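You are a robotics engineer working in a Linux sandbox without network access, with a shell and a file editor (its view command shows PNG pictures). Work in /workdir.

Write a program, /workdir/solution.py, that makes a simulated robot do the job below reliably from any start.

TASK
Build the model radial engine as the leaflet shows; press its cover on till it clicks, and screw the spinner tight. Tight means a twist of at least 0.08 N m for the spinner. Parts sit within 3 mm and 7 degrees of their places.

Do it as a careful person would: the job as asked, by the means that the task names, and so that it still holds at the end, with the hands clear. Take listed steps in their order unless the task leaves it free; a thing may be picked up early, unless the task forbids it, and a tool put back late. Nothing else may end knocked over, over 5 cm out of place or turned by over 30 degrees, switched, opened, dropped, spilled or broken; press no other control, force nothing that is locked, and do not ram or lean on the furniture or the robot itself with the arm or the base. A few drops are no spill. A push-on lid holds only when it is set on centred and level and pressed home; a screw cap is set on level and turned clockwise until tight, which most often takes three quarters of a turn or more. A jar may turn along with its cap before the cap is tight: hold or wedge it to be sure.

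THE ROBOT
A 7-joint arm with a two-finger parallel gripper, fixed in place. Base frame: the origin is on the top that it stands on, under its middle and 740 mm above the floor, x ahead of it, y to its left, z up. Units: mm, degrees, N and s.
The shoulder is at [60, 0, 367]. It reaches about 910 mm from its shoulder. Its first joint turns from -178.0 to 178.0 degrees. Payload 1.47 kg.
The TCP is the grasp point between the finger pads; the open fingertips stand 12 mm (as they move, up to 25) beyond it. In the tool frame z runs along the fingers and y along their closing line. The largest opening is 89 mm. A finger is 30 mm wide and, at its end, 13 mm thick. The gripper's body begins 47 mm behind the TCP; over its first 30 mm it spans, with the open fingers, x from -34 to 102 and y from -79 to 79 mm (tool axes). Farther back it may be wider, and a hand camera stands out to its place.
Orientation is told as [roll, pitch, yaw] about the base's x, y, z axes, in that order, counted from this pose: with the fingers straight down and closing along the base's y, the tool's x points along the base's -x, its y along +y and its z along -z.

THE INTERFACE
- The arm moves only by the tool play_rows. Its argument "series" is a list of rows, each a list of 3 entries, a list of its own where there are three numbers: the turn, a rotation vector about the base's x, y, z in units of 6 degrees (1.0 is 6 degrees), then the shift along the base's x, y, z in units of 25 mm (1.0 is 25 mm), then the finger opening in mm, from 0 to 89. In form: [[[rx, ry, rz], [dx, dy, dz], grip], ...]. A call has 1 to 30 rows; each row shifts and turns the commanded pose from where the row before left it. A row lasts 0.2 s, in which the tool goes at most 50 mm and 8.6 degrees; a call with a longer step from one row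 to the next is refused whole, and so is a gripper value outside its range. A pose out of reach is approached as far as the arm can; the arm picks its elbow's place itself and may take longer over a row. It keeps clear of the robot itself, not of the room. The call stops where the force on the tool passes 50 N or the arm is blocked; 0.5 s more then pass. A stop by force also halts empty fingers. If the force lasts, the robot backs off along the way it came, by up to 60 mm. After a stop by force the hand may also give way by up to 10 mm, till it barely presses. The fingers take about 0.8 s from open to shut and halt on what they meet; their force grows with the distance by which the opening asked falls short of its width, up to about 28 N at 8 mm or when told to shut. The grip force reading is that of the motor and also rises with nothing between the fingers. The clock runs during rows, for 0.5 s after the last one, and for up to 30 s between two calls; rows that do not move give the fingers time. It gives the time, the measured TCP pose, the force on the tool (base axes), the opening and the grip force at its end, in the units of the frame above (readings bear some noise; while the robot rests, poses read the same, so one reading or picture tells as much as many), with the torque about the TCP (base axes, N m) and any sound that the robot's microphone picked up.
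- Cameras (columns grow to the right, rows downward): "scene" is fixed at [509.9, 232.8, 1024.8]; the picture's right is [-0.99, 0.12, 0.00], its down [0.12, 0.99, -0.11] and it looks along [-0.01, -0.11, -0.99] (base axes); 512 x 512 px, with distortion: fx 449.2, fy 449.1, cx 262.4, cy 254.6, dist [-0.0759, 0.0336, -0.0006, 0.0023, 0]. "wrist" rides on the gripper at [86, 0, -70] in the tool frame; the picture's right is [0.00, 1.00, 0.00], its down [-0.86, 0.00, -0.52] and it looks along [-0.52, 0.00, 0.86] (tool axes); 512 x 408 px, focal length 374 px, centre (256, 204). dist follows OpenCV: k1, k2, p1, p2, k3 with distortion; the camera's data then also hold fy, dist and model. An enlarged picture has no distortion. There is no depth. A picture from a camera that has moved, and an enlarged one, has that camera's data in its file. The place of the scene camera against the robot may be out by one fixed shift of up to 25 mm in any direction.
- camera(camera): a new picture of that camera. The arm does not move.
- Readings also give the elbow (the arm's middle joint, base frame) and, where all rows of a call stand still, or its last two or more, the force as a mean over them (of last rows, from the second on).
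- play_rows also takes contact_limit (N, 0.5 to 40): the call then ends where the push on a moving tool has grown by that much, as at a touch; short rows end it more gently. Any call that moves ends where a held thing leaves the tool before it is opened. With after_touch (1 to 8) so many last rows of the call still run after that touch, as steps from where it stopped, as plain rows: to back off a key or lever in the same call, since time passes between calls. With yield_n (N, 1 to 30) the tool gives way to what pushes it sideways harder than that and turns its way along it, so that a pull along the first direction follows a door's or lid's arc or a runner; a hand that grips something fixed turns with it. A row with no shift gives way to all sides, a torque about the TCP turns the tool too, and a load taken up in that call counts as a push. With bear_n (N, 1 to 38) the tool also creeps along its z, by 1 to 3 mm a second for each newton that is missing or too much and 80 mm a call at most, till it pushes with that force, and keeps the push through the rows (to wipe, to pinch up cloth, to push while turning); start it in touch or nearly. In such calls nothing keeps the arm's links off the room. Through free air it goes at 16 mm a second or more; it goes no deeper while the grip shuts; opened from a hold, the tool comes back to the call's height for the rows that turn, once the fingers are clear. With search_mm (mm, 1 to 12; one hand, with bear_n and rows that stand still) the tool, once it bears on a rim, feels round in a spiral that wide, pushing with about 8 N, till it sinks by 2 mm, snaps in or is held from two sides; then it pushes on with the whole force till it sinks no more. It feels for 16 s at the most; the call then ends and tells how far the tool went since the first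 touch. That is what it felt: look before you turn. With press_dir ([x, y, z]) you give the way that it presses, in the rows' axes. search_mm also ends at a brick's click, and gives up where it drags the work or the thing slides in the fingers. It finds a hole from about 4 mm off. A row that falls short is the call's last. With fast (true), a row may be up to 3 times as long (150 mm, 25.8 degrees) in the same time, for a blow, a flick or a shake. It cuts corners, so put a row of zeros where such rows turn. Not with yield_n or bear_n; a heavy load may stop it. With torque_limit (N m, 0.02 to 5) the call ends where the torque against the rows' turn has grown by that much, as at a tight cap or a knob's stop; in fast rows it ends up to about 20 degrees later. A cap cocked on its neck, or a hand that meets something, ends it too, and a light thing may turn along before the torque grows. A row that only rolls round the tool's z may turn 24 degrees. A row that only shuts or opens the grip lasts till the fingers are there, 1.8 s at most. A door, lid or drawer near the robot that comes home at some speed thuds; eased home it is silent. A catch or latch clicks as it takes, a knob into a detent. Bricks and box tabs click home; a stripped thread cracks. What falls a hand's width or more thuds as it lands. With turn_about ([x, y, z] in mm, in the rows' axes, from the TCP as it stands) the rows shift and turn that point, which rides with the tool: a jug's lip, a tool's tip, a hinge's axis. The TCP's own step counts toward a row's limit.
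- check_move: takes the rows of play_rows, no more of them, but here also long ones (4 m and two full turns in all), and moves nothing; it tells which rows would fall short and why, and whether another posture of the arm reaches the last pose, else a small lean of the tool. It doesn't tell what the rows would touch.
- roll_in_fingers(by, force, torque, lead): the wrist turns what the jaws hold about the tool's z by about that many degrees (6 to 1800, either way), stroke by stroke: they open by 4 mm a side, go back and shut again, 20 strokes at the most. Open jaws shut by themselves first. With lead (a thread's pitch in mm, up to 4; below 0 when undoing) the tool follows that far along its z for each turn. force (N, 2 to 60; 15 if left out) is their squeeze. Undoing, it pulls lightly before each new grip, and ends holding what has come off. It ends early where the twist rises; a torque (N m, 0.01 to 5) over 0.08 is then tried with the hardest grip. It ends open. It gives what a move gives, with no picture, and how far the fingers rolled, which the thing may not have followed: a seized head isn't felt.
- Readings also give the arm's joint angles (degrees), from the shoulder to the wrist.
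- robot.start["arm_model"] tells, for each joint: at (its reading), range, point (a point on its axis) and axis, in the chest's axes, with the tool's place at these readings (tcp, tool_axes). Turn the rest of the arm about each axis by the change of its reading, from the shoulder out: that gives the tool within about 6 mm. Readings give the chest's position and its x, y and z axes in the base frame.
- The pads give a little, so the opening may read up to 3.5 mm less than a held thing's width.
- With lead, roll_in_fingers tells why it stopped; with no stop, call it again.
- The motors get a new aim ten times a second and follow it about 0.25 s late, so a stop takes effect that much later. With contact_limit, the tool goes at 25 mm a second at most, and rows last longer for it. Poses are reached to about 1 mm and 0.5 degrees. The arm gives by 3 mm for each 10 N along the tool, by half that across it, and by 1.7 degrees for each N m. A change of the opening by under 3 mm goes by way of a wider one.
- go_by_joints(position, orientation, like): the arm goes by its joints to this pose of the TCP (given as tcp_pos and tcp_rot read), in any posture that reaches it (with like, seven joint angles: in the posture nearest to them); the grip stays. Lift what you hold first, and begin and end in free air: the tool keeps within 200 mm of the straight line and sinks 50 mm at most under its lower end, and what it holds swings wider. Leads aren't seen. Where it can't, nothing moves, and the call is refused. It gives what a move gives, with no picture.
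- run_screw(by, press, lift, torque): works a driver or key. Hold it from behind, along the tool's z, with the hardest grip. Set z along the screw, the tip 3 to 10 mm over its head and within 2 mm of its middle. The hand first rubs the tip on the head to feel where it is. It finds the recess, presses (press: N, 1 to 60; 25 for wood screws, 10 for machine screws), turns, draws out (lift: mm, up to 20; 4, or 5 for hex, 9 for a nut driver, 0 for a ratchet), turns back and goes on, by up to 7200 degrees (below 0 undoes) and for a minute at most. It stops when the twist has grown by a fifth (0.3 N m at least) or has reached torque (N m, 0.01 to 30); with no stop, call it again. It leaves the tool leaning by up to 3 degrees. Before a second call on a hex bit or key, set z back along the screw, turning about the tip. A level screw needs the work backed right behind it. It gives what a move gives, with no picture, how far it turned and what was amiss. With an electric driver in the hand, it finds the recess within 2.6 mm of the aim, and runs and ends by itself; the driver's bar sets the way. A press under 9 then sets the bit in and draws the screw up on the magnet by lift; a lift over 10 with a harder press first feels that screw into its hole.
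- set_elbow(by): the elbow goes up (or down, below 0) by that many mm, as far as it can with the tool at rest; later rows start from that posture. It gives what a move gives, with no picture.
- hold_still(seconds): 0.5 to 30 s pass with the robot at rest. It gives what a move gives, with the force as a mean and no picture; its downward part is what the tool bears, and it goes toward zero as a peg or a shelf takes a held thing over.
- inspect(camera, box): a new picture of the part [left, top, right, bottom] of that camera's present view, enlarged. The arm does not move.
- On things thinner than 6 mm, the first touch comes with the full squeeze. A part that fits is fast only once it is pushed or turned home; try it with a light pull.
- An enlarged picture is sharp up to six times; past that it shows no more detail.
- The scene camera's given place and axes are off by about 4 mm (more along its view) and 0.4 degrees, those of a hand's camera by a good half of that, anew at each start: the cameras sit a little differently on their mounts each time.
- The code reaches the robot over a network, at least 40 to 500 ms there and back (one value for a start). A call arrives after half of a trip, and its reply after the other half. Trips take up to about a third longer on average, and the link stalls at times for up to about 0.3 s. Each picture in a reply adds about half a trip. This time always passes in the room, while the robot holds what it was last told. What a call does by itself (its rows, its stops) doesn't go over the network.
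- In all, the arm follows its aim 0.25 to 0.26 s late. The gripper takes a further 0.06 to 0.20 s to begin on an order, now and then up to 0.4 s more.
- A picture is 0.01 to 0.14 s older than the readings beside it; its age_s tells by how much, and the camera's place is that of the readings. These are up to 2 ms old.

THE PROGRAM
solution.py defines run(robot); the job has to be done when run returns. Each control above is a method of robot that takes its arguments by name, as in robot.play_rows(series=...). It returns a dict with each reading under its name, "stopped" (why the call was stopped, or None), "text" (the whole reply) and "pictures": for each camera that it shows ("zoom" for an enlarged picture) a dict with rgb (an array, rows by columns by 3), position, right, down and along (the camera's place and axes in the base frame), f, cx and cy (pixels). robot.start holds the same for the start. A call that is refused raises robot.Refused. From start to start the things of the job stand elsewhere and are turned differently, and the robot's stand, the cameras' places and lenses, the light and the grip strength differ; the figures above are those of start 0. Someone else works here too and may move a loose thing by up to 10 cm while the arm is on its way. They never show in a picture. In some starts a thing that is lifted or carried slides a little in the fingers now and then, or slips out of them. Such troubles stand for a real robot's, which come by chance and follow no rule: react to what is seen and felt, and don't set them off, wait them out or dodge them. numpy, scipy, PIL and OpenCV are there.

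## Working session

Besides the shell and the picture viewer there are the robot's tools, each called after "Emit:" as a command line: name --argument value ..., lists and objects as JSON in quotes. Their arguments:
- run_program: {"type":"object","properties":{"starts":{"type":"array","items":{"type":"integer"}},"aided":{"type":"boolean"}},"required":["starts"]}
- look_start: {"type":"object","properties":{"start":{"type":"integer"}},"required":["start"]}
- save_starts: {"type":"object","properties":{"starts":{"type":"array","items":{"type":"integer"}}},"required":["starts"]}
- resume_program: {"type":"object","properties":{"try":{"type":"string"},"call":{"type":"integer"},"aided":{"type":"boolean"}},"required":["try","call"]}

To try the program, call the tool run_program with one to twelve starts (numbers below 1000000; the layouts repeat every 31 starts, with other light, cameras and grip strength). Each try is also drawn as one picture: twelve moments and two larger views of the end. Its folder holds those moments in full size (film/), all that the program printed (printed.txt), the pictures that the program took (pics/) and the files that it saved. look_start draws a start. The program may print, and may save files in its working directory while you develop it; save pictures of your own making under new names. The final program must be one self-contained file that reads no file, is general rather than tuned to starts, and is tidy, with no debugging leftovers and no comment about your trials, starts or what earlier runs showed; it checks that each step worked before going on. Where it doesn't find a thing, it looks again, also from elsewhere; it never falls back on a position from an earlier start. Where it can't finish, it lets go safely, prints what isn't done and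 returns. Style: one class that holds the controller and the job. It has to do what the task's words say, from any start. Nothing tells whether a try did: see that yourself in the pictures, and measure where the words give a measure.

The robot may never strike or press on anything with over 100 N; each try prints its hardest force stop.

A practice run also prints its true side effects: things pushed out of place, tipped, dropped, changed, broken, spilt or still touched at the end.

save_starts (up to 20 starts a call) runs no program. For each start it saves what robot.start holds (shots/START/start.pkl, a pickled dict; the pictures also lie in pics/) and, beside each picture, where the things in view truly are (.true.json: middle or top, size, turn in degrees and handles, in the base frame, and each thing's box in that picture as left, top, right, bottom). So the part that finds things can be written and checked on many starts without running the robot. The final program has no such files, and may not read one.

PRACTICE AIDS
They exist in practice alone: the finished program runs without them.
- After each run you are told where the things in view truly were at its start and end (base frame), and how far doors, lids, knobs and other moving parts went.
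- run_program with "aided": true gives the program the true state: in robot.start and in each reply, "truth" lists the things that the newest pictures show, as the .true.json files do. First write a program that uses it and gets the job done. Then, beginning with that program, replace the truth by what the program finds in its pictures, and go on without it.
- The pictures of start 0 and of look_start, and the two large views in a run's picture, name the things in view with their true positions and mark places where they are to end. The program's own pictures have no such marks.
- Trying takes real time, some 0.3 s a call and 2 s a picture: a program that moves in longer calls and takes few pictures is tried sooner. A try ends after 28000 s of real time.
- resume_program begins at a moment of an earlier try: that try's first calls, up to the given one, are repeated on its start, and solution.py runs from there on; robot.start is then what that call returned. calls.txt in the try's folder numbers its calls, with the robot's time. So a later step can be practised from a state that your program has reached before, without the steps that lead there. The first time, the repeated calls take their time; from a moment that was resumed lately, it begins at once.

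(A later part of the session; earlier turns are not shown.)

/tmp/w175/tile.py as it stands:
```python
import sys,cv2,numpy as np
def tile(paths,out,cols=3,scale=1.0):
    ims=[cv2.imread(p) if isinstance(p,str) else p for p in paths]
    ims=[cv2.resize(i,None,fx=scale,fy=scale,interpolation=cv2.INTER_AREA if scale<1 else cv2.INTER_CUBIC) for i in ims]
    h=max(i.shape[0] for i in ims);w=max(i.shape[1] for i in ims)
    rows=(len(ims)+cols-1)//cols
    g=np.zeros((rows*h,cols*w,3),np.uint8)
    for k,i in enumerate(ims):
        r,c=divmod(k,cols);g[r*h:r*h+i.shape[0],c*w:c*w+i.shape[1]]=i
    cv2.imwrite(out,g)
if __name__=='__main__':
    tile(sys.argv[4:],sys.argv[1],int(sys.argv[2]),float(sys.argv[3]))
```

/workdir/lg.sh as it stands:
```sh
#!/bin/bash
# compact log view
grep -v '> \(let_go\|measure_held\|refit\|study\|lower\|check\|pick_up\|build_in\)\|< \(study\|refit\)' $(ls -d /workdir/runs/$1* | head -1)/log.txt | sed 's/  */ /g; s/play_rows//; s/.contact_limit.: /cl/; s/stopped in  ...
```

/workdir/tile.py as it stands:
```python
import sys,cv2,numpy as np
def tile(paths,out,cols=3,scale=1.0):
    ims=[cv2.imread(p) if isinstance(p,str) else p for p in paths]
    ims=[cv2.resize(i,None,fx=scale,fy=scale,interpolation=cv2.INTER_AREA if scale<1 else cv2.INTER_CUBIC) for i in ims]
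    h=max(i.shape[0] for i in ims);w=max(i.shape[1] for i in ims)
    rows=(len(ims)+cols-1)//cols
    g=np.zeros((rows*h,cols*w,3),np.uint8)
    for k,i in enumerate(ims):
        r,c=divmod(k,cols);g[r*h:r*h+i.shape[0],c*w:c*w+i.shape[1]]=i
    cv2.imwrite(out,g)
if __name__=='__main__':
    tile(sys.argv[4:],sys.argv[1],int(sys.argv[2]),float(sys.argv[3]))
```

```bash
cd /workdir && cat src/d_hand.py src/f_grasp.py
```

```text
# ---------------------------------------------------------------- the arm, the hand and the room they need

SHOULDER = np.array([60.0, 0.0, 367.0])
FINGERS_DOWN = np.diag([-1.0, 1.0, -1.0, 1.0])
STAND_X, STAND_Y, STAND_Z, PEDESTAL = (-127.0, 157.0), (-127.0, 227.0), (53.0, 107.0), 138.0
STAND = shape([block(STAND_X, STAND_Y, STAND_Z), rod(0 * Z, STAND_Z[0] * Z, PEDESTAL - 12, 24)], 50.0)
ELBOW_RADIUS, ELBOW_SWING = 75.0, 275.0
FULL_OPENING, RELEASE, LIFT = 89.0, 5.0, 14.0


def pose_of(position, orientation):
    pose = shift(position)
    pose[:3, :3] = Rotation.from_euler("xyz", orientation, degrees=True).as_matrix()
    return pose @ FINGERS_DOWN


def camera_pose(picture):
    view = make_view({**picture, "rgb": np.zeros((2, 2, 3))})
    pose = shift(view.eye)
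    pose[:3, :3] = view.axes.T
    return pose


def polar(hands):
    """Radius, bearing and height round the first joint; sideways and inward lean; spin (180: camera outward)."""
    offset, x, z = hands[..., :3, 3] - SHOULDER, hands[..., :3, 0], hands[..., :3, 2]
    bearing = np.arctan2(offset[..., 1], offset[..., 0])
    lean, way = np.degrees(np.arccos(np.clip(-z[..., 2], -1, 1))), np.arctan2(z[..., 1], z[..., 0]) - bearing
    back = -x - (z - Z) * x[..., 2:] / np.maximum(1 - z[..., 2:], 1e-6)
    spin = np.degrees(np.arctan2(back[..., 1], back[..., 0]) - bearing) % 360
    return np.stack([np.hypot(offset[..., 0], offset[..., 1]), np.degrees(bearing), hands[..., 2, 3],
                     lean * np.sin(way), -lean * np.cos(way), spin], -1)


def from_polar(q):
    place = SHOULDER * (1, 1, 0) + level(q[1]) * q[0] + Z * q[2]
    return shift(place) @ turn(Z * q[1]) @ turn((q[3], q[4], 0)) @ turn(Z * q[5]) @ FINGERS_DOWN


def wrist_of(hands):
    """The wrist's centre, which lies off the tool's axis in the plane of the arm."""
    z = hands[..., :3, 2]
    flange = hands[..., :3, 3] - 247 * z
    return flange - 76 * unit(np.cross(z, np.cross(Z, flange - SHOULDER)))


def folded(hands):
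    """Whether the arm is folded so far, in these poses or on the way up from them, that it may swing its elbow out."""
    return np.linalg.norm(np.maximum(wrist_of(hands) - SHOULDER, (-np.inf, -np.inf, 0)), axis=-1) < 172


def strain(hands):
    """How awkward poses are for the arm; infinite where they are out of reach."""
    _, bearing, _, sideways, inward, spin = np.moveaxis(polar(hands), -1, 0)
    wrist = wrist_of(hands) - SHOULDER
    stretch = np.linalg.norm(wrist, axis=-1)
    ahead = wrist[..., 0] * np.cos(np.radians(bearing)) + wrist[..., 1] * np.sin(np.radians(bearing))
    spare = 168 - abs(spin - 180) - abs(sideways) * np.interp(stretch, (200, 450), (1.6, 0.4))
    cost = (np.maximum(np.maximum(stretch - 590, 210 - stretch), 0) / 25 + np.maximum(40 - spare, 0) / 25 + abs(spin - 180) / 400
            + (sideways / 20) ** 2 + (inward / 45) ** 2)
    return np.where((140 < stretch) & (stretch < 642) & (ahead > 90) & (spare > 0) & (abs(sideways) < 48), cost, np.inf)


def arm_of(start):
    """The arm's joint axes and its hand in the base frame, at known readings of the joints."""
    model, chest = start["arm_model"], np.array(start["chest position"])
    hand = shift(chest + model["tcp"])
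    hand[:3, :3] = np.array(model["tool_axes"]).T
    return Record(at=np.array(model["at"]), points=chest + model["point"], axes=unit(model["axis"]), hand=hand)


def elbow_path(arm, joints, hands):
    """Where the elbow and the bend of the forearm go while the hand follows the poses with the least motion of the joints."""
    turns, path = np.array(joints) - arm.at, []
    for hand in np.repeat(hands, 2, axis=0):
        links = np.array(list(itertools.accumulate(map(turn, arm.axes * turns[:, None], arm.points), np.matmul)))
        points, axes = spread(links, arm.points[:, None])[:, 0], np.einsum("nij,nj->ni", links[:, :3, :3], arm.axes)
        now = links[-1] @ arm.hand
        jacobian = np.vstack([np.cross(axes, now[:3, 3] - points).T / 1000, axes.T])
        miss = np.r_[np.degrees((hand - now)[:3, 3] / 1000), rotvec_between(now, hand)]
        turns = turns + jacobian.T @ np.linalg.solve(jacobian @ jacobian.T + 1e-5 * np.eye(6), miss)
        path += [points[3], points[4] - 342.5 * axes[4]]


def fingertip(opening):
    """How far the fingertips stand beyond the TCP; the fingers swing on a linkage."""
    return 25.4 - 50.5 + np.sqrt(50.5 ** 2 - (opening / 2 - 10) ** 2)


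def skin(xs, ys, zs, spacing):
    """Points on the faces of a box."""
    axes = [np.linspace(a, b, int(abs(b - a) / spacing) + 2) for a, b in (xs, ys, zs)]
    grid = np.stack(np.meshgrid(*axes, indexing="ij"), -1)
    outer = np.ones(grid.shape[:3], bool)
    outer[1:-1, 1:-1, 1:-1] = False
    return grid[outer]


@functools.lru_cache(maxsize=None)
def hand_points(width, opening):
    """The room that the hand takes while it shuts from opening to width, in the tool's frame; fingertips first."""
    tip = max(fingertip(width), fingertip(opening))
    half = np.vstack([skin((-15, 15), (width / 2 + 1, opening / 2 + 13), (tip - 9, tip), 4),
                      skin((-15, 15), (width / 2 + 1, opening / 2 + 14), (tip - 38, tip - 14), 7),
                      skin((-15, 15), (width / 2, opening / 2 + 34), (tip - 44, tip - 40), 7),
                      skin((-15, 15), (opening / 2, opening / 2 + 42), (-50, tip - 46), 8),
                      skin((-9, 9), (50, 81), (-90, -45), 9), skin((-29, 29), (0, 52), (-55, -47), 8),
                      skin((-36, 36), (0, 52), (-150, -77), 16), skin((-57, -32), (0, 25), (-120, -80), 9),
                      skin((36, 80), (0, 7), (-125, -88), 9),
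                      apply(shift(86, 0, -70) @ turn(Y * -31), skin((-19, 15), (0, 17), (-28, 2), 7))])
    half = half[np.argsort(-half[:, 2], kind="stable")]
    rings = [level(a) * r + Z * z for a in range(0, 360, 30) for r, z in ((52, -165), (45, -200), (45, -240), (45, -290))]
    return np.vstack([np.stack([half, half * (1, -1, 1)], 1).reshape(-1, 3), rings]).astype(np.float32)


def finger_faces(hand, opening):
    """Triangles round both fingers, a little oversize: what they hide from the camera."""
    tip = fingertip(opening) + 0.6
    fingers = [block((-15.8, 15.8), (s * (opening / 2 - 0.4), s * (opening / 2 + 30)), (-47, tip)) for s in (1, -1)]
    return apply(hand, np.vstack([corners[faces] for corners, faces in fingers]))


def height_map(placed):
    """The heights of some (pose, shape) pairs, in cells of 1 mm round the base."""
    heights = np.zeros((2000, 2000), np.float32)
    triangles = np.vstack([apply(pose, model.triangles) for pose, model in placed])
    triangles = triangles[np.cross(triangles[:, 1] - triangles[:, 0], triangles[:, 2] - triangles[:, 0])[:, 2] > 0.01]
    for corners in triangles[np.argsort(triangles[:, :, 2].max(1))]:
        cv2.fillConvexPoly(heights, np.rint((corners[:, :2] + 1000) * 8).astype(np.int32), float(corners[:, 2].max()), shift=3)
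    return heights


def widened(heights, by):
    return cv2.dilate(heights, cv2.getStructuringElement(cv2.MORPH_ELLIPSE, (2 * by + 1,) * 2))


def height_under(heights, points):
    cells = np.clip(points[..., :2] + 1000.5, 0, 1999).astype(np.int32)
    return heights[cells[..., 1], cells[..., 0]]


def clearance(heights, points, overhang=False):
    """The least height of the points over the map and the robot's stand, whose plate overhangs its foot."""
    x, y, z = np.moveaxis(points, -1, 0)
    stand = (x > STAND_X[0]) & (x < STAND_X[1]) & (y > STAND_Y[0]) & (y < STAND_Y[1])
    if overhang:
        stand &= (z > STAND_Z[0] + np.maximum(x + 4 - STAND_X[1], 0)) | (x * x + y * y < PEDESTAL ** 2)
    return np.min(z - np.maximum(height_under(heights, points), stand * np.float32(STAND_Z[1])), axis=-1)


def spread(poses, points):
    """The points as each of the poses carries them."""
    poses = np.asarray(poses, np.float32)
    return np.asarray(points, np.float32) @ np.swapaxes(poses[..., :3, :3], -1, -2) + poses[..., None, :3, 3]


def hand_clearance(heights, hands, points, overhang=False):
    underside = np.array([level(a) * r - Z * d for a in range(0, 360, 30) for r, d in ((25, 62), (50, 55), (75, 30))])
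    return np.minimum(clearance(heights, spread(hands, points), overhang), clearance(heights, wrist_of(hands)[..., None, :] + underside))


def line(start, end, step, turn_step=7.0):
    """Poses along the straight way from start (left out) to end."""
    spin = rotvec_between(start, end)
    count = int(max(distance(start[:3, 3], end[:3, 3]) / step, np.linalg.norm(spin) / turn_step)) + 1
    return [nudged(start, np.r_[end[:3, 3] - start[:3, 3], spin] * (k + 1) / count) for k in range(count)]
# ---------------------------------------------------------------- choosing grasps


def pinch(centre, yaws, width, depths, cost=0.0, offsets=(0, -5, 5, -9, 9), roll=0):
    """Ways to pinch a part at centre, along its y turned by each yaw. depths: how far the fingertips may reach past
    centre, best first; offsets: where centre may lie across the pads."""
    return [Record(frame=shift(centre) @ turn(Z * yaw) @ turn(X * roll), width=width, depths=depths, offsets=offsets, cost=cost)
            for yaw in yaws]


def pinches_of(name):
    """The pinches of a part, leaving out those that its symmetry repeats."""
    both = (0, 180)

    def wall(outside, height, width, depths, offsets=(0,)):
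        return [p for a in range(0, 180, 15)
                for p in pinch(level(a) * (outside - width / 2) + Z * height, (a - 90, a + 90), width, depths, 1.0, offsets)]

    def toothed(width):
        faces = [p for roll in (90, -90) for p in pinch(Z * 5, (0,), 10.0, (width / 2 - 2, 2), 1.0, roll=roll)]
        return pinch(Z * 5, (0,), width, (3.3, 1.8, 0.7, -0.4), offsets=(0, -5, 5, -9, 9, -12, 12)) + faces

    if name == "exhaust ring":
        return (pinch((57, 0, 6), both, 14.0, (4.3, 2.8, 1.3), 0.0, (-6, 6, -9, 9, 0)) + wall(45.85, 6, 11.3, (4.3, 2.8, 1.3))
                + wall(45.85, 7, 9.8, (4, 2.5), (-11, 11, -12.5, 12.5)))
    if name == "ignition ring":
        return (pinch(Z * 4, range(-50, 51, 10), 76.0, (2.6, 1.4, 0.4), offsets=(0, -5, 5, -9, 9, -12, 12))
                + pinch((47, 0, 6), both, 13.0, (4.3, 2.8, 1.3), 0.8, (-8, 8, -11, 11)) + wall(38, 4.5, 9.2, (2.6, 1.4))
                + wall(38, 5.5, 5.6, (3, 2), (-12, 12, -13, 13)))
    if name == "cylinder":
        barrel = [p for yaw, cost in ((0, 0.0), (180, 0.4)) for p in pinch((5, 0, 10), (yaw,), 19.9, (7, 5.5, 4, 2.5), cost, (0, -3, 3, -7, 7))]
        return (barrel + pinch((16, 0, 11), both, 19.9, (5, 2.5), 2.0, (-9, 9))
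                + pinch((-15.6, 0, 13), both, 21.9, (8, 5), 3.0, (0, -6, 6, -10, 10))
                + pinch((0.2, 0, 13), (90, 270), 54.4, (10, 7, 4, 1), 1.0, (0, -4, 4, -8, 8))
                + [p for y in (-6, 6) for p in pinch((0.2, y, 15), (90, 270), 54.4, (6, 3), 2.5, (-9, 9, -11.5, 11.5))]
                + [p for roll in (90, -90) for p in pinch((5, 0, 10.5), both, 21.0, (7, 4, 2), 1.5, (0, -5, 5, -9, 9), roll)])
    if name == "cover":
        return (pinch(Z * 6, range(0, 120, 15), 59.7, (2.7, 1.5, 0.3))
                + pinch((PIN_CIRCLE, 0, 17), range(0, 360, 30), 5.1, (5, 3), 2.0, (0, -9, 9)))
    if name == "housing":
        return pinch(Z * 7, (0,), 58.8, (4.5, 3, 1.5, 0))
    if name == "propeller":
        return pinch(Z * 5.5, (0, -12, 12), 23.9, (3.8, 2.3, 0.8))
    if name == "hub plate":
        return pinch(Z * 2, (0,), 25.8, (3.6, 2.4, 1.2))
    if name == "spinner":
        return pinch(Z * 7, (0,), 25.9, (5.3, 3.8, 2.3, -1), offsets=(0, -5, 5, -9, 9, -12, 12))
    return toothed(14.1 if name == "small gear" else 18.9)


def grasps_of(name, model):
    """A part's grasps in which the fingers meet it only at the pinch: the hand's pose in the part's frame, the width
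    between the pads, a cost, and whether the grasp is firm enough for building the part in."""
    found = []
    pitches = np.array([turn(Y * pitch) @ FINGERS_DOWN for pitch in range(0, 360, 10)])
    for way in pinches_of(name):
        for (rank, depth), (order, offset) in itertools.product(enumerate(way.depths), enumerate(way.offsets)):
            poses = way.frame @ pitches @ shift(-offset, 0, depth - fingertip(way.width))
            x, y, z = np.moveaxis(spread(np.linalg.inv(poses), model.points), -1, 0)
            fouling = (abs(x) < 16) & (z < fingertip(way.width) + 0.8) & (abs(abs(y) - way.width / 2 - 9.7) < 9.2)
            fouling |= (abs(x) < 30) & (z < -44)
            cost = way.cost + 0.25 * rank + 0.3 * ((order + 1) // 2)
            found += [(pose, way.width, cost, way.cost < 2) for pose in poses[~fouling.any(1)]]
    poses, widths, costs, firm = map(np.array, zip(*found))
    return Record(poses=poses, widths=widths, costs=costs, firm=firm)


def margin_maps(heights):
    return [widened(heights, by) for by in (1, 3, 6)]


def squeeze_cost(maps, hands, width, gap, overhang=False):
    """How hemmed in the hand is, with its fingers opened by gap; infinite where it would touch something."""
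    points = hand_points(round(width), round(min(width + gap, FULL_OPENING)))
    cost = np.where(clearance(maps[0], spread(hands, points[:240]), overhang) < 0.7, np.inf, 0.0)
    for heights, extra in zip(maps, (np.inf, 1.2, 0.3)):
        open_ = np.nonzero(cost < np.inf)[0]
        cost[open_] += np.where(hand_clearance(heights, hands[open_], points, overhang) < 0.7, extra, 0.0)
    return cost


def can_approach(part, pose, pick, room):
    """Gives the pick a place where the hand waits before it goes in along its fingers: clear of the robot's stand,
    also with the part. False if there is none."""
    shutting = hand_points(round(pick.width), round(pick.opening))
    points = np.vstack([shutting, apply(inverse(pick.hand) @ pose, part.rough.points)]) if pick.grasp is not None else shutting
    body = apply(pose, part.rough.points)
    on_engine = body[:, 2].min() > MAT_TOP + 9
    lifts = (max(LIFT, 4 + np.max(height_under(room.rest[1], body) - body[:, 2])),) if on_engine else (LIFT, 6, 2)
    for back, pick.lift in itertools.product((45, 70, 95, 120, 30), lifts):
        pick.hover = shift(Z * pick.lift) @ pick.hand @ shift(-Z * back)
        way = np.array(line(pick.hand @ shift(-Z * 8), pick.hover, 10) + [shift(Z * pick.lift) @ pick.hand])
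        if (strain(pick.hover) < np.inf and not (room.narrow and folded(way).any())
                and hand_clearance(room.all[2], pick.hover, points) > 3
                and hand_clearance(room.rest[0], way, shutting, True).min() > 0):
            return True
    return False


def picks(part, pose, room):
    """The grasps that the arm can take on a lying part, about cheapest first."""
    grasps = part.grasps
    hands = (pose @ part.turns[:, None] @ grasps.poses).reshape(-1, 4, 4)
    index = np.nonzero((hands[:, 2, 2] < -0.4) & (abs(hands[:, 2, 1]) < 0.6) & ~(room.narrow & folded(hands)))[0]
    least = grasps.costs[index % len(grasps.costs)] + strain(hands[index])
    order = np.argsort(least)[:np.isfinite(least).sum()]
    for first in range(0, len(order), 60):
        batch, bound = index[order[first:first + 60]], least[order[first:first + 60]]
        styles, found = batch % len(grasps.costs), []
        for width in np.unique(grasps.widths[styles]):
            same = np.nonzero(grasps.widths[styles] == width)[0]
            squeeze = np.array([squeeze_cost(room.rest, hands[batch[same]], width, gap, True) + extra for gap, extra in ((11, 0), (6, 0.6), (3.5, 1.5))])
            found += [Record(style=styles[k], grasp=grasps.poses[styles[k]], hand=hands[batch[k]], width=width, least=bound[0],
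                             opening=min(width + (11, 6, 3.5)[costs.argmin()], FULL_OPENING), cost=bound[k] + costs.min())
                      for k, costs in zip(same, squeeze.T) if costs.min() < np.inf]
        yield from sorted(found, key=lambda pick: pick.cost)


def best_berth(berths, costs, pick, maps, bound=np.inf):
    """The best of these poses for letting go of a part that is held as in pick, if it costs less than bound."""
    hands, best = berths @ pick.grasp, (bound, None)
    least = costs + strain(hands) + np.where(strain(shift(Z * 70) @ hands) < np.inf, 0, np.inf)
    order = np.argsort(least)
    for first in range(0, len(order), 24):
        batch = order[first:first + 24]
        batch = batch[least[batch] < best[0]]
        if not len(batch):
            break
        total = least[batch] + squeeze_cost(maps, hands[batch], pick.width, RELEASE)
        if total.min() < best[0]:
            best = (total.min(), berths[batch[total.argmin()]])
    return best if best[1] is not None else (np.inf, None)


def direct_plans(part, pose, seats, room):
    """Ways to take a lying part straight to one of its seats, the best first."""
    plans = []
    for pick in picks(part, pose, room) if pose[2, 2] > 0.3 else ():
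        plans.sort(key=lambda plan: plan.cost)
        while plans and plans[0].cost <= pick.least + 0.2:
            yield plans.pop(0)
        if not part.grasps.firm[pick.style]:
            continue
        if pick.style not in room.seating:
            room.seating[pick.style] = best_berth(seats.poses, seats.costs, pick, room.rest)
        cost, seat = room.seating[pick.style]
        if seat is not None:
            plans.append(Record(pick=pick, berth=seat, action="seat", cost=pick.cost + 2 * cost))
    yield from sorted(plans, key=lambda plan: plan.cost)


def free_spots(part, heights, mat):
    """A few well separated places on the mat with most room round them, at an easy reach."""
    cells = apply(mat, PLAN[::4, ::4])
    room = 4 * ndimage.distance_transform_edt(height_under(heights, cells) < MAT_TOP + 1)
    reach = np.linalg.norm((cells - SHOULDER)[..., :2], axis=2)
    score = np.minimum(room - part.radius, 45) - 0.15 * np.maximum(abs(reach - 480) - 120, 0)
    score[(room < 12) | (off_mat(PLAN[::4, ::4]) > -min(part.radius, 35) - 15)] = -np.inf
    found = []
    while len(found) < 5 and score.max() > -np.inf:
        found.append(cells[np.unravel_index(score.argmax(), score.shape)])
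        score[np.linalg.norm(cells - found[-1], axis=2) < 70] = -np.inf
    return found


def staging_poses(part, rest, room, mat):
    """Poses (with a cost) in which a part lies on the mat in the way of rest, clear of everything."""
    lying = shift(-apply(rest, part.middle)) @ rest
    lying = shift(-Z * apply(lying, part.model.points)[:, 2].min()) @ lying
    places = free_spots(part, room.rest[0], mat)
    poses = np.array([shift(place) @ turn(Z * yaw) @ lying for place in places for yaw in range(0, 360, 15)]).reshape(-1, 4, 4)
    free = clearance(room.rest[2], spread(poses, part.rough.points)) > -0.5
    return poses[free], np.repeat(np.arange(len(places)) * 0.15, 24)[free]


def lyings_of(part, pose, room, mat):
    """The ways of lying on the mat that a part can be turned to from pose: (rest, its lean, poses, costs)."""
    leans = [(rest, angle(rest[:3, 2], Z)) for rest in part.rests]
    return [(rest, lean, *staging_poses(part, rest, room, mat)) for rest, lean in leans if lean < min(angle(pose[:3, 2], Z) + 40, 100)]


def set_downs(part, pick, lyings, room, bound=np.inf):
    """Ways to set a held part down in the open. It may be let go tilted as long as it falls the right way."""
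    axis = pick.grasp[:3, 1]
    for rest, lean, poses, costs in lyings:
        if abs((rest[:3, :3] @ axis)[2]) > 0.15 or not len(poses):
            continue
        for tilt in np.arange(-3, 4) / 3 * (part.topple if lean < 1 or part.period else 10):
            tilted = turn(axis * tilt, part.middle)
            if (rest @ tilted @ pick.grasp)[2, 2] < -0.4:
                rise = apply(rest, part.model.points)[:, 2].min() - apply(rest @ tilted, part.model.points)[:, 2].min()
                extra = pick.cost + 3 + lean / 15 + (tilt / 20) ** 2
                cost, berth = best_berth(shift(Z * rise) @ poses @ tilted, costs + extra, pick, room.rest, bound)
                if berth is not None:
                    bound = min(bound, cost + 0.5)
                    yield Record(pick=pick, berth=berth, action="stage", cost=cost, settled=shift(-Z * rise) @ berth @ inverse(tilted))


def staging_plans(part, pose, seats, room, mat):
    """Ways to move a part into the open and nearer to upright, rated with the grasp that can follow."""
    lyings, plans, tried, bound = lyings_of(part, pose, room, mat), [], set(), np.inf
    for pick in picks(part, pose, room):
        if pick.least + 3 > bound:
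            break
        if pick.style not in tried and can_approach(part, pose, pick, room):
            tried.add(pick.style)
            plans += set_downs(part, pick, lyings, room, bound)
            bound = min([plan.cost + (0.5 if len(tried) > 8 else 3) for plan in plans] + [np.inf])
    plans = sorted(plans, key=lambda plan: plan.cost)
    for rank, plan in enumerate(plans):
        sequel = next(direct_plans(part, plan.settled, seats, room), None) if rank < 6 else None
        plan.cost += 6 if sequel is None else min(sequel.cost, 6)
    return plans


def plans_for(part, pose, seats, room, mat):
    """Ways to handle a lying part, the best first: straight to a seat, or by way of a better place on the mat."""
    direct = (plan for plan in direct_plans(part, pose, seats, room) if can_approach(part, pose, plan.pick, room))
    plan = next(direct, None)
    while plan is not None and plan.cost < 4:
        yield plan
        plan = next(direct, None)
    late = [plan] + list(itertools.islice(direct, 8)) if plan is not None else []
    yield from sorted(late + staging_plans(part, pose, seats, room, mat), key=lambda entry: entry.cost)


def skewed_plans(part, pose, seats, room, mat):
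    """Ways to take a part askew, so that it turns as the fingers close, and to set it down in the open."""
    for skew in (12, -12, 24, -24, 36, -36):
        for plan in staging_plans(part, turn(Z * skew, apply(pose, part.middle)) @ pose, seats, room, mat):
            pick = plan.pick
            x, y, z = apply(inverse(pick.hand) @ pose, part.model.points).T
            pick.opening = 5 + 2 * np.max(abs(y[(abs(x) < 17) & (z < fingertip(pick.width))]), initial=pick.width / 2)
            if pick.opening < FULL_OPENING and squeeze_cost(room.rest, pick.hand[None], pick.width, pick.opening - pick.width, True) < np.inf:
                yield plan


def pushes(part, pose, room, mat):
    """Level moves that would bring a part to where it can be taken, the best first."""
    points, middle = apply(pose, part.rough.points), apply(pose, part.middle)
    climbs = off_mat(apply(inverse(mat), points)).min() < -2
    sliding = np.maximum(points, (-np.inf, -np.inf, MAT_TOP * climbs))
    moves = []
    for length, way in itertools.product((30, 55, 80), range(0, 360, 30)):
        step = level(way) * length
        if (clearance(room.rest[1], sliding + np.linspace(step / 5, step, 12)[:, None], True).min() > -1.5
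                and off_mat(apply(inverse(mat), middle + step)) < max(off_mat(apply(inverse(mat), middle)) + 3, -12)):
            pick = next(picks(part, shift(step + Z * 3 * climbs) @ pose, room), None)
            moves += [(pick.cost + length / 40, step)] if pick is not None else []
    return [step for _, step in sorted(moves, key=lambda move: move[0])]


def push_plans(part, pose, seats, room, mat):
    """Ways to push a part, with the fingers set down behind it, to where it can be taken. A push beside its middle
    turns it as well."""
    middle, alone = apply(pose, part.middle), widened(height_map([(pose, part.model)]), 1)
    steps, backs = pushes(part, pose, room, mat)[:6], np.arange(part.radius + 50, -8, -1.5)
    for (opening, aside), step in itertools.product(((0, 0), (30, 0), (0, 0.4), (0, -0.4), (0, 0.75), (0, -0.75)), steps):
        fingers, beside = hand_points(opening, opening), middle + np.cross(Z, unit(step)) * aside * part.radius
        hands = np.array([shift(*beside[:2], height) @ turn(Z * (heading(step) + way)) @ turn(Y * lean) @ FINGERS_DOWN
                          @ shift(15 * np.sign(lean), 0, -fingertip(opening))
                          for height in (2.5, MAT_TOP + 2) for way in (0, 20, -20, 180, 160, 200) for lean in range(-45, 46, 5)])
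        for hand in hands[np.argsort(strain(hands))]:
            passing = apply(hand, fingers[:400]) - backs[:, None, None] * unit(step)
            gaps = np.min(passing[..., 2] - height_under(alone, passing), axis=1)
            touch = np.argmax(gaps < 0.5)
            pick = Record(hand=shift(-backs[touch - 1] * unit(step)) @ hand, width=opening, opening=opening, grasp=None)
            if touch < 1 or gaps[touch:touch + 7].min() > -3.5 or hand_clearance(room.rest[1], pick.hand, fingers, True) < 1:
                continue
            way = np.array(line(pick.hand, shift(step) @ pick.hand, 8))
            if (strain(way).max() < np.inf and hand_clearance(room.rest[1], way, fingers, True).min() > 1
                    and can_approach(part, pose, pick, Record(all=room.all, rest=room.all, narrow=room.narrow))):
                yield Record(pick=pick, action="push", step=step)
                break
```

```bash
cd /workdir && ./lg.sh 041_start161 200 | awk -F'[][ ]+' '$2>=440 && $2<=452' | head -30; echo ------; ./lg.sh 041_start170 200 | awk -F'[][ ]+' '$2>=322 && $2<=340' | head -30; ls runs/041_start161 | head -50; cat dbg.py | head -150
```

```text
[442 863.5] locate ignition ring [721.83 277.43 10.28] yaw 90.1 tilt 15.1 m 0.50 off [0.67 0.59 -0.03] sunk -0.39 green 0.0
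[442 863.5] plan plan ignition ring stage cost 5.2 (1.6) w5.6 o11 [721. 25. 45. 8. -16. 183.] [359. 63. 41. -2. -30. 177.] tcp [30. 18.5 31.3] t11.1
[445 875.0] fit go_in 1 d [0.33 -0.26 0.05] [-0.18 -0.43 -0.07] m 0.57
[445 875.0] fit go_in 3 d [0.11 -0.08 0.13] [0.07 0.04 -0.05] m 0.46
[449 884.8] picked w 4.0 [39 57 -23 78 45 38 -33]
[449 884.8] > stage 
[449 884.8] !! stage RuntimeError('the place on the mat is out of reach') w 4.0 [703.0, 296.1, 100.1]
[449 884.8] > recover
[449 884.8] > put_down
[449 884.8] > stage 
[449 884.8] !! stage RuntimeError('the place on the mat is out of reach') w 4.0 [703.0, 296.1, 100.1]
[449 884.8] !! put_down RuntimeError('the place on the mat is out of reach') w 4.0 [703.0, 296.1, 100.1]
[449 884.8] !! recover RuntimeError('the place on the mat is out of reach') w 4.0 [703.0, 296.1, 100.1]
[449 884.8] > recover
[449 884.8] > put_down
[449 884.8] > stage 
[449 884.8] !! stage RuntimeError('the place on the mat is out of reach') w 4.0 [703.0, 296.1, 100.1]
[449 884.8] !! put_down RuntimeError('the place on the mat is out of reach') w 4.0 [703.0, 296.1, 100.1]
[449 884.8] !! recover RuntimeError('the place on the mat is out of reach') w 4.0 [703.0, 296.1, 100.1]
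[449 884.8] > recover
[449 884.8] > put_down
[449 884.8] > stage 
[449 884.8] !! stage RuntimeError('the place on the mat is out of reach') w 4.0 [703.0, 296.1, 100.1]
[449 884.8] !! put_down RuntimeError('the place on the mat is out of reach') w 4.0 [703.0, 296.1, 100.1]
[449 884.8] !! recover RuntimeError('the place on the mat is out of reach') w 4.0 [703.0, 296.1, 100.1]
[449 884.8] > recover
[449 884.8] > put_down
[449 884.8] > stage 
[449 884.8] !! stage RuntimeError('the place on the mat is out of reach') w 4.0 [703.0, 296.1, 100.1]
[449 884.8] !! put_down RuntimeError('the place on the mat is out of reach') w 4.0 [703.0, 296.1, 100.1]
------
[327 636.0] locate cylinder [227.55 321.41 10.98] yaw -16.5 tilt 91.1 m 0.32 off [-0.72 1.06 -0.55] sunk 0.28 green 0.0
[327 636.0] plan plan cylinder stage cost 8.2 (2.3) w54.4 o11 [386. 63. 29. -5. 31. 190.] [349. 45. 42. -0. -42. 180.] tcp [0.2 -18.5 23.7] t21.1
[327 636.0] > set_posture 
[330 650.6] go_by_joints 0 | p [241.8, 366.4, 340.2] F [0.3, -1.0, 0.2] w 65.9 
[333 653.7] fit go_in 1 d [0.1 0.08 -0.07] [0.03 0.53 0.19] m 0.31
[333 653.7] fit go_in 3 d [-0.16 -0.01 -0.59] [1.3 0.82 -0.43] m 0.33
[337 663.1] picked w 54.4 [64 36 2 110 -5 65 -4]
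[337 663.1] > stage 
[337 663.1] !! stage RuntimeError('the place on the mat is out of reach') w 54.4 [242.0, 367.3, 81.7]
[337 663.1] > recover
[337 663.1] > put_down
[337 663.1] > stage 
[337 663.1] !! stage RuntimeError('the place on the mat is out of reach') w 54.4 [242.0, 367.3, 81.7]
[337 663.1] !! put_down RuntimeError('the place on the mat is out of reach') w 54.4 [242.0, 367.3, 81.7]
[337 663.1] !! recover RuntimeError('the place on the mat is out of reach') w 54.4 [242.0, 367.3, 81.7]
[337 663.1] > recover
[337 663.1] > put_down
[337 663.1] > stage 
[337 663.1] !! stage RuntimeError('the place on the mat is out of reach') w 54.4 [242.0, 367.3, 81.7]
[337 663.1] !! put_down RuntimeError('the place on the mat is out of reach') w 54.4 [242.0, 367.3, 81.7]
[337 663.1] !! recover RuntimeError('the place on the mat is out of reach') w 54.4 [242.0, 367.3, 81.7]
[337 663.1] > recover
[337 663.1] > put_down
[337 663.1] > stage 
[337 663.1] !! stage RuntimeError('the place on the mat is out of reach') w 54.4 [242.0, 367.3, 81.7]
[337 663.1] !! put_down RuntimeError('the place on the mat is out of reach') w 54.4 [242.0, 367.3, 81.7]
[337 663.1] !! recover RuntimeError('the place on the mat is out of reach') w 54.4 [242.0, 367.3, 81.7]
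[337 663.1] > recover
[337 663.1] > put_down
[337 663.1] > stage 
calls.txt
film
film.png
log.txt
lump0402.pkl
ov0025_0_refit_engine.jpg
ov0043_1_study.jpg
ov0043_2_study.jpg
ov0046_3_go_in.jpg
ov0053_4_held.jpg
ov0054_5_refit_engine.jpg
ov0070_6_refit_engine.jpg
ov0070_7_seat.jpg
ov0070_8_seat.jpg
ov0076_0_study.jpg
ov0076_9_study.jpg
ov0079_1_go_in.jpg
ov0086_2_held.jpg
ov0087_3_refit_engine.jpg
ov0103_4_refit_engine.jpg
ov0103_5_seat.jpg
ov0103_6_seat.jpg
ov0109_7_study.jpg
ov0109_8_study.jpg
ov0112_9_go_in.jpg
ov0119_0_held.jpg
ov0129_1_study.jpg
ov0129_2_study.jpg
ov0135_3_go_in.jpg
ov0142_4_held.jpg
ov0143_5_refit_engine.jpg
ov0161_6_refit_engine.jpg
ov0161_7_seat.jpg
ov0161_8_seat.jpg
ov0167_0_study.jpg
ov0167_9_study.jpg
ov0170_1_go_in.jpg
ov0177_2_held.jpg
ov0178_3_refit_engine.jpg
ov0194_4_refit_engine.jpg
ov0194_5_seat.jpg
ov0194_6_seat.jpg
ov0200_7_study.jpg
ov0200_8_study.jpg
ov0203_9_go_in.jpg
ov0210_0_held.jpg
ov0211_1_refit_engine.jpg
ov0229_2_refit_engine.jpg
ov0229_3_seat.jpg
ov0229_4_seat.jpg
import time, pickle, base64, traceback, sys
np.set_printoptions(precision=2,suppress=True,linewidth=170)
LOG=open('log.txt','w'); D=Record(calls=0,n=0,job=None,depth=0,t=0.0,fits=[])
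def log(*a): print(f'[{D.calls:4d} {D.t:6.1f}]','  '*D.depth,*a,file=LOG,flush=True)
def ps(p): return f"{p[:3,3]} yaw {heading(p[:3,0]):.1f} tilt {angle(p[:3,2],Z):.1f}"
class Proxy:
    def __init__(s,r): s.r=r; s.start=r.start; s.Refused=r.Refused
    def __getattr__(s,name):
        f=getattr(s.r,name)
        def call(**k):
            D.calls+=1; r=f(**k); D.t=r.get('t') or D.t
            extra={a:b for a,b in k.items() if a!='series'}
            txt=[l for l in r['text'].split('\n') if l and not l.startswith(('t:','tcp_','ft_force','wrist_torque','width','gripper_force','joint angles','elbow','chest','joints allow'))]
            if name=='check_move' and 'short' in r['text']: log('check',r['text'][:200])
            if name not in('inspect','check_move','camera') and (sys._getframe(2).f_code.co_name in('lower_onto','press_cover','screw_spinner','push','roll') or (extra and extra!={'contact_limit':6}) or r['stopped'] or 'heard' in r['text'] or D.verbose):
                log(name,len(k.get('series',[])),extra if name!='go_by_joints' else '','|',(r['stopped'] or '')[:40],'p',r['tcp_pos'],'F',r['ft_force'],'w',r['width'],' '.join(t for t in txt if not t.startswith('stopped in'))[:300])
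            return r
        return call
D.verbose=False
def overlay(label,model,pose,view):
    im=view.rgb[:,:,::-1].copy()
    i=outline(model,apply(inverse(pose),view.eye)); P=apply(pose,model.points[i])
    if view.hiding is not None and len(P): P=P[~hidden(view.eye,P,view.hiding)]
    for u,v in project(view,P):
        if abs(u)<2000 and abs(v)<2000: cv2.circle(im,(int(u*16),int(v*16)),10,(0,255,255),-1,cv2.LINE_AA,4)
    cv2.putText(im,f'{D.calls} {label}',(4,16),0,0.55,(255,255,0),2)
    cv2.imwrite(f'ov{D.calls:04d}_{D.n%10}_{label.split()[0]}.jpg',im,[1,88]); D.n+=1
_fit,_likeliest,_lumps,_agreement=fit,likeliest,lumps,agreement
def fit(model,pose,views,*a,**k):
    out=_fit(model,pose,views,*a,**k); who=sys._getframe(1); name=who.f_code.co_name
    if name=='<genexpr>': name=who.f_back.f_code.co_name
    if name in ('measure_held','check_seat'): D.fits.append((model,out,views,pose))
    elif name in ('go_in','refit_engine'):
        log('fit',name,len(views),'d',(out[0]-pose)[:3,3],rotvec_between(pose,out[0]),f'm {out[1]:.2f}')
        if len(views)<3: overlay(f'{name} {out[1]:.2f}',model,out[0],views[-1])
    return out
def likeliest(part,fits,views,mat):
    out=_likeliest(part,fits,views,mat); who=sys._getframe(1)
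    if 'self' in who.f_locals:
        place=who.f_locals['item'].middle; second='fits' in who.f_locals
        if second and out[0] is fits[0][0]: log('tumbled: same'); return out
        log('locate' if not second else 'NOTE tumbled',part.name,ps(out[0]),f'm {out[1]:.2f} off',apply(out[0],part.middle)-place,'sunk',round(sunk(part,out[0],mat),2),'green',round(mat_share(part.model,out[0],views[0]),2))
        pickle.dump(dict(name=part.name,place=place,args=(mat,),views=[(v.picture,v.hiding[:48]) for v in views],err=D.job.camera_error,out=out),open(f'study{D.calls:04d}.pkl','wb'))
        for v in views: overlay(f'study {out[1]:.2f}',part.model,out[0],v)
    return out
def lumps(part,views,changes,heights):
    out=_lumps(part,views,changes,heights); log('NOTE lumps',part.name,[apply(inverse(D.job.engine),p).round() for p in out],[int(c.sum()) for c in changes])
    pickle.dump(dict(name=part.name,state=pack(D.job),now=[(v.picture,v.engine) for v in views]),open(f'lump{D.calls:04d}.pkl','wb'))
    cv2.imwrite(f'ov{D.calls:04d}_changes.jpg',np.vstack([np.hstack([np.where((cv2.morphologyEx(c,cv2.MORPH_GRADIENT,np.ones((2,2)))>0)[...,None],np.uint8([0,255,255]),v.rgb[:,:,::-1]),b.rgb[:,:,::-1]]) for v,c,b in zip(views,changes,D.job.sights)]))
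    return out
_accept=EngineBuilder.accept
def accept(self,part,pose,wholes):
    L=sys._getframe(1).f_locals; seats=self.seats(part); seat=min(seats.poses[seats.costs == 0], key=lambda seat: np.abs(apply(seat - pose, 30 * np.eye(3))).sum())
    ok=_accept(self,part,pose,wholes)
    log('SEAT' if 'agreed' not in L else 'NOTE stranded',ps(inverse(seat)@pose),[round(L['match'],2)],ok,round(L.get('agreed',0),2))
    for v in L['views']: overlay(f'seat {L["match"]:.2f}',part.model,pose,v)
    D.fits.clear(); return ok
EngineBuilder.accept=accept
_tumbled=tumbled_fits
def tumbled_fits(part,place,views,span):
    out=_tumbled(part,place,views,span)
    if sys._getframe(1).f_code.co_name=='search_engine':
        pickle.dump(dict(name=part.name,place=place,span=span,views=[v.picture for v in views],hands=[v.hiding[:48] for v in views],fits=out),open(f'tumb{D.calls:04d}.pkl','wb'))
        p,m=max(out,key=lambda e:e[1]); log('best tumbled',ps(p),round(m,2)); overlay(f'tumb {m:.2f}',part.model,p,views[0])
    return out
_travel=EngineBuilder.travel
def travel(self,goal,then=()):
    ok=_travel(self,goal,then); room=WALL_X-75-apply(inverse(self.engine),self.reply['elbow'])[0]
    if room<45: log('NOTE elbow room',round(room),np.round(self.reply['joint angles']))
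    return ok
EngineBuilder.travel=travel
def logged(f):
    def g(part,pose,*a,**k):
        t=time.time()
        for p in f(part,pose,*a,**k):
            if p.action=='push': log('plan',part.name,'DRAG',p.step,polar(p.pick.hand).round())
            else: log('plan',f.__name__[:4],part.name,p.action,f'cost {p.cost:.1f} ({p.pick.cost:.1f}) w{p.pick.width} o{p.pick.opening-p.pick.width:.0f}',polar(p.pick.hand).round(),polar(p.berth@p.pick.grasp).round(),'tcp',p.pick.grasp[:3,3].round(1),f't{time.time()-t:.1f}')
            yield p
        log('NOTE no more',f.__name__,part.name,ps(pose),f't{time.time()-t:.1f}')
    return g
plans_for,skewed_plans,push_plans=map(logged,(plans_for,skewed_plans,push_plans))
def pack(j):
    s={k:v for k,v in vars(j).items() if k not in ('robot','kit','case','reply','hand','loose','built','held','lens','sights','handled','glide','options','go_in')}
    s['lens']={**j.lens,'rgb':j.lens['rgb'].shape}
    one=lambda i:{k:(v.name if k=='part' else v) for k,v in vars(i).items() if k not in('views','pick')}
    sights=[({**v.picture,'rgb':cv2.imencode('.jpg',v.rgb,[1,97])[1].tobytes()},v.engine) for v in j.sights or []]
    return dict(s=s,loose=[one(i) for i in j.loose],built=[one(i) for i in j.built],held=j.held and one(j.held),calls=D.calls,sights=sights,handled=j.handled and j.handled.name)
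def unpack(robot,st):
    j=EngineBuilder.__new__(EngineBuilder); j.robot=robot; j.kit=build_kit(); j.case=shape(crankcase_solids(),2.5)
    vars(j).update(st['s']); j.lens['rgb']=np.zeros(j.lens['rgb'],np.uint8); j.handled=j.kit.get(st['handled']); j.note(robot.start)
    one=lambda d:Record(**{**d,'part':j.kit[d['part']],'studied':False,'middle':apply(d['pose'],j.kit[d['part']].middle)})
    j.loose=[one(d) for d in st['loose']]; j.built=[one(d) for d in st['built']]; j.held=st['held'] and one(st['held']); D.calls=st['calls']
    j.sights=[Record(**vars(make_view({**p,'rgb':cv2.imdecode(np.frombuffer(p['rgb'],np.uint8),1)},j.camera_error)),engine=e) for p,e in st['sights']]
    return j
def traced(name,save=False):
    f=getattr(EngineBuilder,name)
    def g(self,*a,**k):
        if save: pickle.dump(pack(self),open(f'state{D.calls:04d}.pkl','wb'))
        log('>',name,*[x if isinstance(x,(str,int,float)) else x.part.name if hasattr(x,'part') else getattr(x,'name','') for x in a]); D.depth+=1
        try: r=f(self,*a,**k)
        except Exception as e: log('!!',name,repr(e),'w',self.reply['width'],self.reply['tcp_pos']); raise
        finally: D.depth-=1
        if isinstance(r,(float,bool,np.floating,np.bool_,str)) and (name!='measure_held' or r): log('<' if name!='measure_held' else 'NOTE slid',name,r)
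        if name=='survey':
            log('; '.join(f'{i.part.name[:5]} {i.pose[0,3]:.0f},{i.pose[1,3]:.0f} t{angle(i.pose[:3,2],Z):.0f} m{getattr(i,'match',0)*100:.0f}' for i in self.loose))
        if name=='pick_up': log('picked w',self.reply['width'],np.round(self.reply['joint angles']).astype(int))
        if name=='find_engine': log(ps(self.engine),self.camera_error)
        if name=='measure_held' and D.fits:
            m,o,v,p=D.fits[0]; q=self.hand@self.held.pose; log('hfit',(q-p)[:3,3],rotvec_between(p,q),round(o[1],2),[round(evidence(m,e[1][0],v)) for e in D.fits])
            overlay(f'held {o[1]:.2f}',m,q,v[0]); D.fits.clear()
        if 0: log('held w',self.reply['width'],self.reply['gripper_force'],ps(self.hand@self.held.pose))
        return r
    setattr(EngineBuilder,name,g)
for n in TRACED:
    if hasattr(EngineBuilder,n): traced(n,n in SAVED)
def run(robot):
    t=time.time(); robot=Proxy(robot)
    D.t=robot.start['t']
    j=D.job=unpack(robot,pickle.loads(base64.b64decode(STATE))) if STATE else EngineBuilder(robot)
    try: main(j)
    except Exception: log(traceback.format_exc()); print(traceback.format_exc()[-150:])
    print('built',len(j.built),'robot t',D.t,'real',round(time.time()-t),'calls',D.calls)
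```

```bash
cd /workdir && ./lg.sh 041_start165 220 | awk -F'[][ ]+' '$2>=545 && $2<=605' | cut -c1-260 | head -50; ls runs/041_start165 | grep -E "ov05[5-9]|state05"
```

```text
[547 938.0] fit refit_engine 2 d [0.38 -0.18 0.] [0. -0. 0.37] m 0.24
[547 938.0] SEAT [-0.41 -0.49 0.48] yaw -1.3 tilt 0.2 [0.57] True 0
[547 938.0] > fetch propeller
[553 946.1] locate propeller [174.16 68.56 9.92] yaw 89.4 tilt 0.6 m 0.68 off [0.25 0.21 0.47] sunk 0.13 green 0.0
[553 946.1] NOTE no more plans_for propeller [174.16 68.56 10.05] yaw 89.4 tilt 0.6 t0.3
[553 946.1] NOTE no more skewed_plans propeller [174.16 68.56 10.05] yaw 89.4 tilt 0.6 t1.3
[553 946.1] plan propeller DRAG [69.28 -40. 0.] [194. 57. 40. 41. 18. 113.]
[555 957.9] > push propeller 
[556 957.9] fit go_in 1 d [-1. -0.2 0.13] [-0.12 0.54 -0.94] m 0.58
[556 957.9] fit go_in 3 d [0.05 0.04 0.03] [-0.06 0.24 0.04] m 0.64
[559 967.2]  21 {cl4} | p [235.3, 123.2, 39.5] F [-0.5, 1.2, -1.6] w 0.2 
[566 976.0] locate propeller [244.02 15.13 9.12] yaw 90.8 tilt 11.3 m 0.10 off [-0.11 -13.75 -1.04] sunk 3.37 green 0.66
[566 976.0] tumbled: same
[566 976.0] > recover
[566 976.0] > survey
[578 1013.5] prope 168,68 t9 m57; spinn 257,170 t2 m81; hub p 476,35 t4 m78
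[584 1031.9] locate propeller [169.19 68.38 9.97] yaw 26.4 tilt 9.4 m 0.59 off [0.75 0.53 1.88] sunk -0.43 green 0.0
[584 1031.9] NOTE no more plans_for propeller [169.19 68.38 9.97] yaw 26.4 tilt 9.4 t0.8
[584 1031.9] NOTE no more skewed_plans propeller [169.19 68.38 9.97] yaw 26.4 tilt 9.4 t3.6
[584 1031.9] NOTE no more push_plans propeller [169.19 68.38 9.97] yaw 26.4 tilt 9.4 t0.3
[584 1031.9] > recover
[584 1031.9] > survey
[596 1045.2] prope 167,67 t9 m53; spinn 257,171 t2 m81; hub p 476,35 t5 m68
[602 1061.3] locate propeller [169.03 68.32 10.04] yaw 26.4 tilt 9.4 m 0.61 off [1.53 0.81 2.55] sunk -0.51 green 0.0
[602 1061.3] NOTE no more plans_for propeller [169.03 68.32 10.04] yaw 26.4 tilt 9.4 t0.2
[602 1061.3] NOTE no more skewed_plans propeller [169.03 68.32 10.04] yaw 26.4 tilt 9.4 t0.7
[602 1061.3] NOTE no more push_plans propeller [169.03 68.32 10.04] yaw 26.4 tilt 9.4 t0.1
[602 1061.3] > recover
[602 1061.3] > survey
ov0553_1_study.jpg
ov0553_2_study.jpg
ov0556_3_go_in.jpg
ov0566_4_study.jpg
ov0566_5_study.jpg
ov0584_6_study.jpg
ov0584_7_study.jpg
state0517.pkl
state0547.pkl
```

```bash
cd /workdir && python3 tile.py /tmp/a.jpg 3 1 runs/041_start165/ov0553_1_study.jpg runs/041_start165/ov0553_2_study.jpg runs/041_start165/ov0556_3_go_in.jpg runs/041_start165/ov0584_6_study.jpg runs/041_start165/ov0584_7_study.jpg; cat t11.py; cat t3.py
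```

```text
"""Monte Carlo: parts near the stand"""
from t3 import *
import collections
rng=np.random.default_rng(int(sys.argv[1])); names=sys.argv[3:] or list(KIT)
j=offline(38); j.loose=[]
def lie(part,place,rest,mat):
    P=resting_poses(part,rest,place,place+Z*1000,mat); yaw=rng.uniform(0,360); best=None
    for k in rng.permutation(len(P))[:1]: pass
    out=unit([off_mat(apply(inverse(mat),place)+d)-off_mat(apply(inverse(mat),place)-d) for d in (8*X,8*Y)]+[0])@mat[:3,:3].T
    for tilt in np.arange(0,part.tilt+1,2):
        pose=shift(place)@turn(np.cross(Z,out)*tilt)@turn(Z*yaw)@rest@shift(-part.middle)
        pts=apply(inverse(mat)@pose,part.model.points); s=np.max(np.where(off_mat(pts)<0,0,-10)-pts[:,2]); pose=shift(Z*s)@pose
        h=apply(pose,part.middle)[2]
        if best is None or h<best[0]-0.05: best=(h,pose)
    return best[1]
for name in names:
    part=KIT[name]; C=collections.Counter(); bad=[]; t=time.time()
    j.built=[Record(part=KIT['cover'],pose=shift(Z*56))] if 'gear' in name else []
    n=0
    while n<int(sys.argv[2]):
        j.engine=j.mat=shift(rng.uniform(465,480),70,10)@turn(Z*(-90+rng.uniform(-3,3)))
        place=np.array([rng.uniform(148,190),rng.uniform(-100,210),15]); pose=lie(part,place,part.rests[0] if rng.random()<0.8 else part.rests[-1],j.mat)
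        if np.linalg.norm(apply(pose,part.model.points)[:,:2],axis=1).min()<140: continue
        n+=1; item=Record(part=part,pose=pose); j.loose=[item]; A=(part,pose,j.seats(part),j.room(item),j.mat)
        for f in (plans_for,skewed_plans,push_plans):
            if next(f(*A),None): C[f.__name__[:4]]+=1; break
        else: C['none']+=1; bad.append(f'{pose[0,3]:.0f},{pose[1,3]:.0f},{pose[2,3]:.0f} y{heading(pose[:3,0]):.0f} t{angle(pose[:3,2],Z):.0f} off{off_mat(apply(inverse(j.mat),pose[:3,3])):.0f}')
    print(name,dict(C),round(time.time()-t),bad[:6],flush=True)
from dev import *
import sys,os
class R: pass
KIT=build_kit()
def offline(s):
    r=R(); r.start=pickle.load(open(f'shots/{s%31}/start.pkl','rb')); globals()['build_kit']=lambda:KIT
    j=EngineBuilder(r); j.kit=KIT
    st=pickle.load(open(run_dir(s)+'/studied.pkl','rb')); E=j.engine=j.mat=st['s']['engine']
    f=f'/tmp/leaf{s}.pkl'
    if not os.path.exists(f):
        E,V,_=load_survey(s); pickle.dump(find_leaflet(make_plan(V,E),E),open(f,'wb'))
    j.leaflet=pickle.load(open(f,'rb')); j.loose=[Record(part=j.kit[d['part']],pose=d['pose'],good=d['studied']) for d in st['loose']]
    if s==37: j.loose.append(Record(part=j.kit['cylinder'],pose=shift(390.7,50.5,10)@turn(Z*-90),good=True))
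    if s==46:
        for i in j.loose:
            if i.part.name=='ignition ring': i.pose=shift(902,229,0)@turn(Z*92)
    for i in j.loose:
        if angle(i.pose[:3,2],Z)<(3 if i.good else 12): i.pose=turn(swing(i.pose[:3,2],Z),apply(i.pose,i.part.middle))@i.pose
        d=sunk(i.part,i.pose,E)+i.part.raised
        if not i.good and abs(d)<5: i.pose=shift(Z*d)@i.pose
        i.middle=apply(i.pose,i.part.middle)
    return j
if __name__=='__main__':
  for s in map(int,sys.argv[1:]):
    j=offline(s); print('start',s,flush=True)
    for name in ORDER:
        part=j.kit[name]
        for k in range(4):
            item=max([i for i in j.loose if i.part is part],key=lambda e:(e.pose[2,2]>0.9,-abs(distance(e.pose[:2,3],SHOULDER[:2])-480)))
            t=time.time(); A=(part,item.pose,j.seats(part),j.room(item),j.mat); p=next(itertools.chain(*[f(*A) for f in (plans_for,skewed_plans,push_plans)]),None); t=time.time()-t
            if p is None: print('  NONE',name,ps(item.pose),round(t,1),flush=True); j.forget(item); break
            if p.action=='push': print('  DRAG',name,p.step,polar(p.pick.hand).round(),p.pick.hand[:3,3],round(t,1)); item.pose=shift(p.step)@item.pose; continue
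            p.final=p.action=='seat'
            if p.cost>3 or t>3 or len(sys.argv)==2: print(f"  {name} r{polar(item.pose)[0]:.0f} tilt{angle(item.pose[:3,2],Z):.0f} {'final' if p.final else 'STAGE'} cost {p.cost:.1f} ({p.pick.cost:.1f}) w{p.pick.width} o{p.pick.opening-p.pick.width:.0f}",polar(p.pick.hand)[3:].round(),polar(p.berth@p.pick.grasp).round(),f"tilt {angle(p.berth[:3,2],Z):.0f} t{t:.1f}",flush=True)
            if p.final:
                seat=inverse(j.engine)@p.berth; seat[2,3]=SEAT_HEIGHT[name]
                j.built.append(Record(part=part,pose=seat)); j.forget(item); break
            item.pose=p.settled
```

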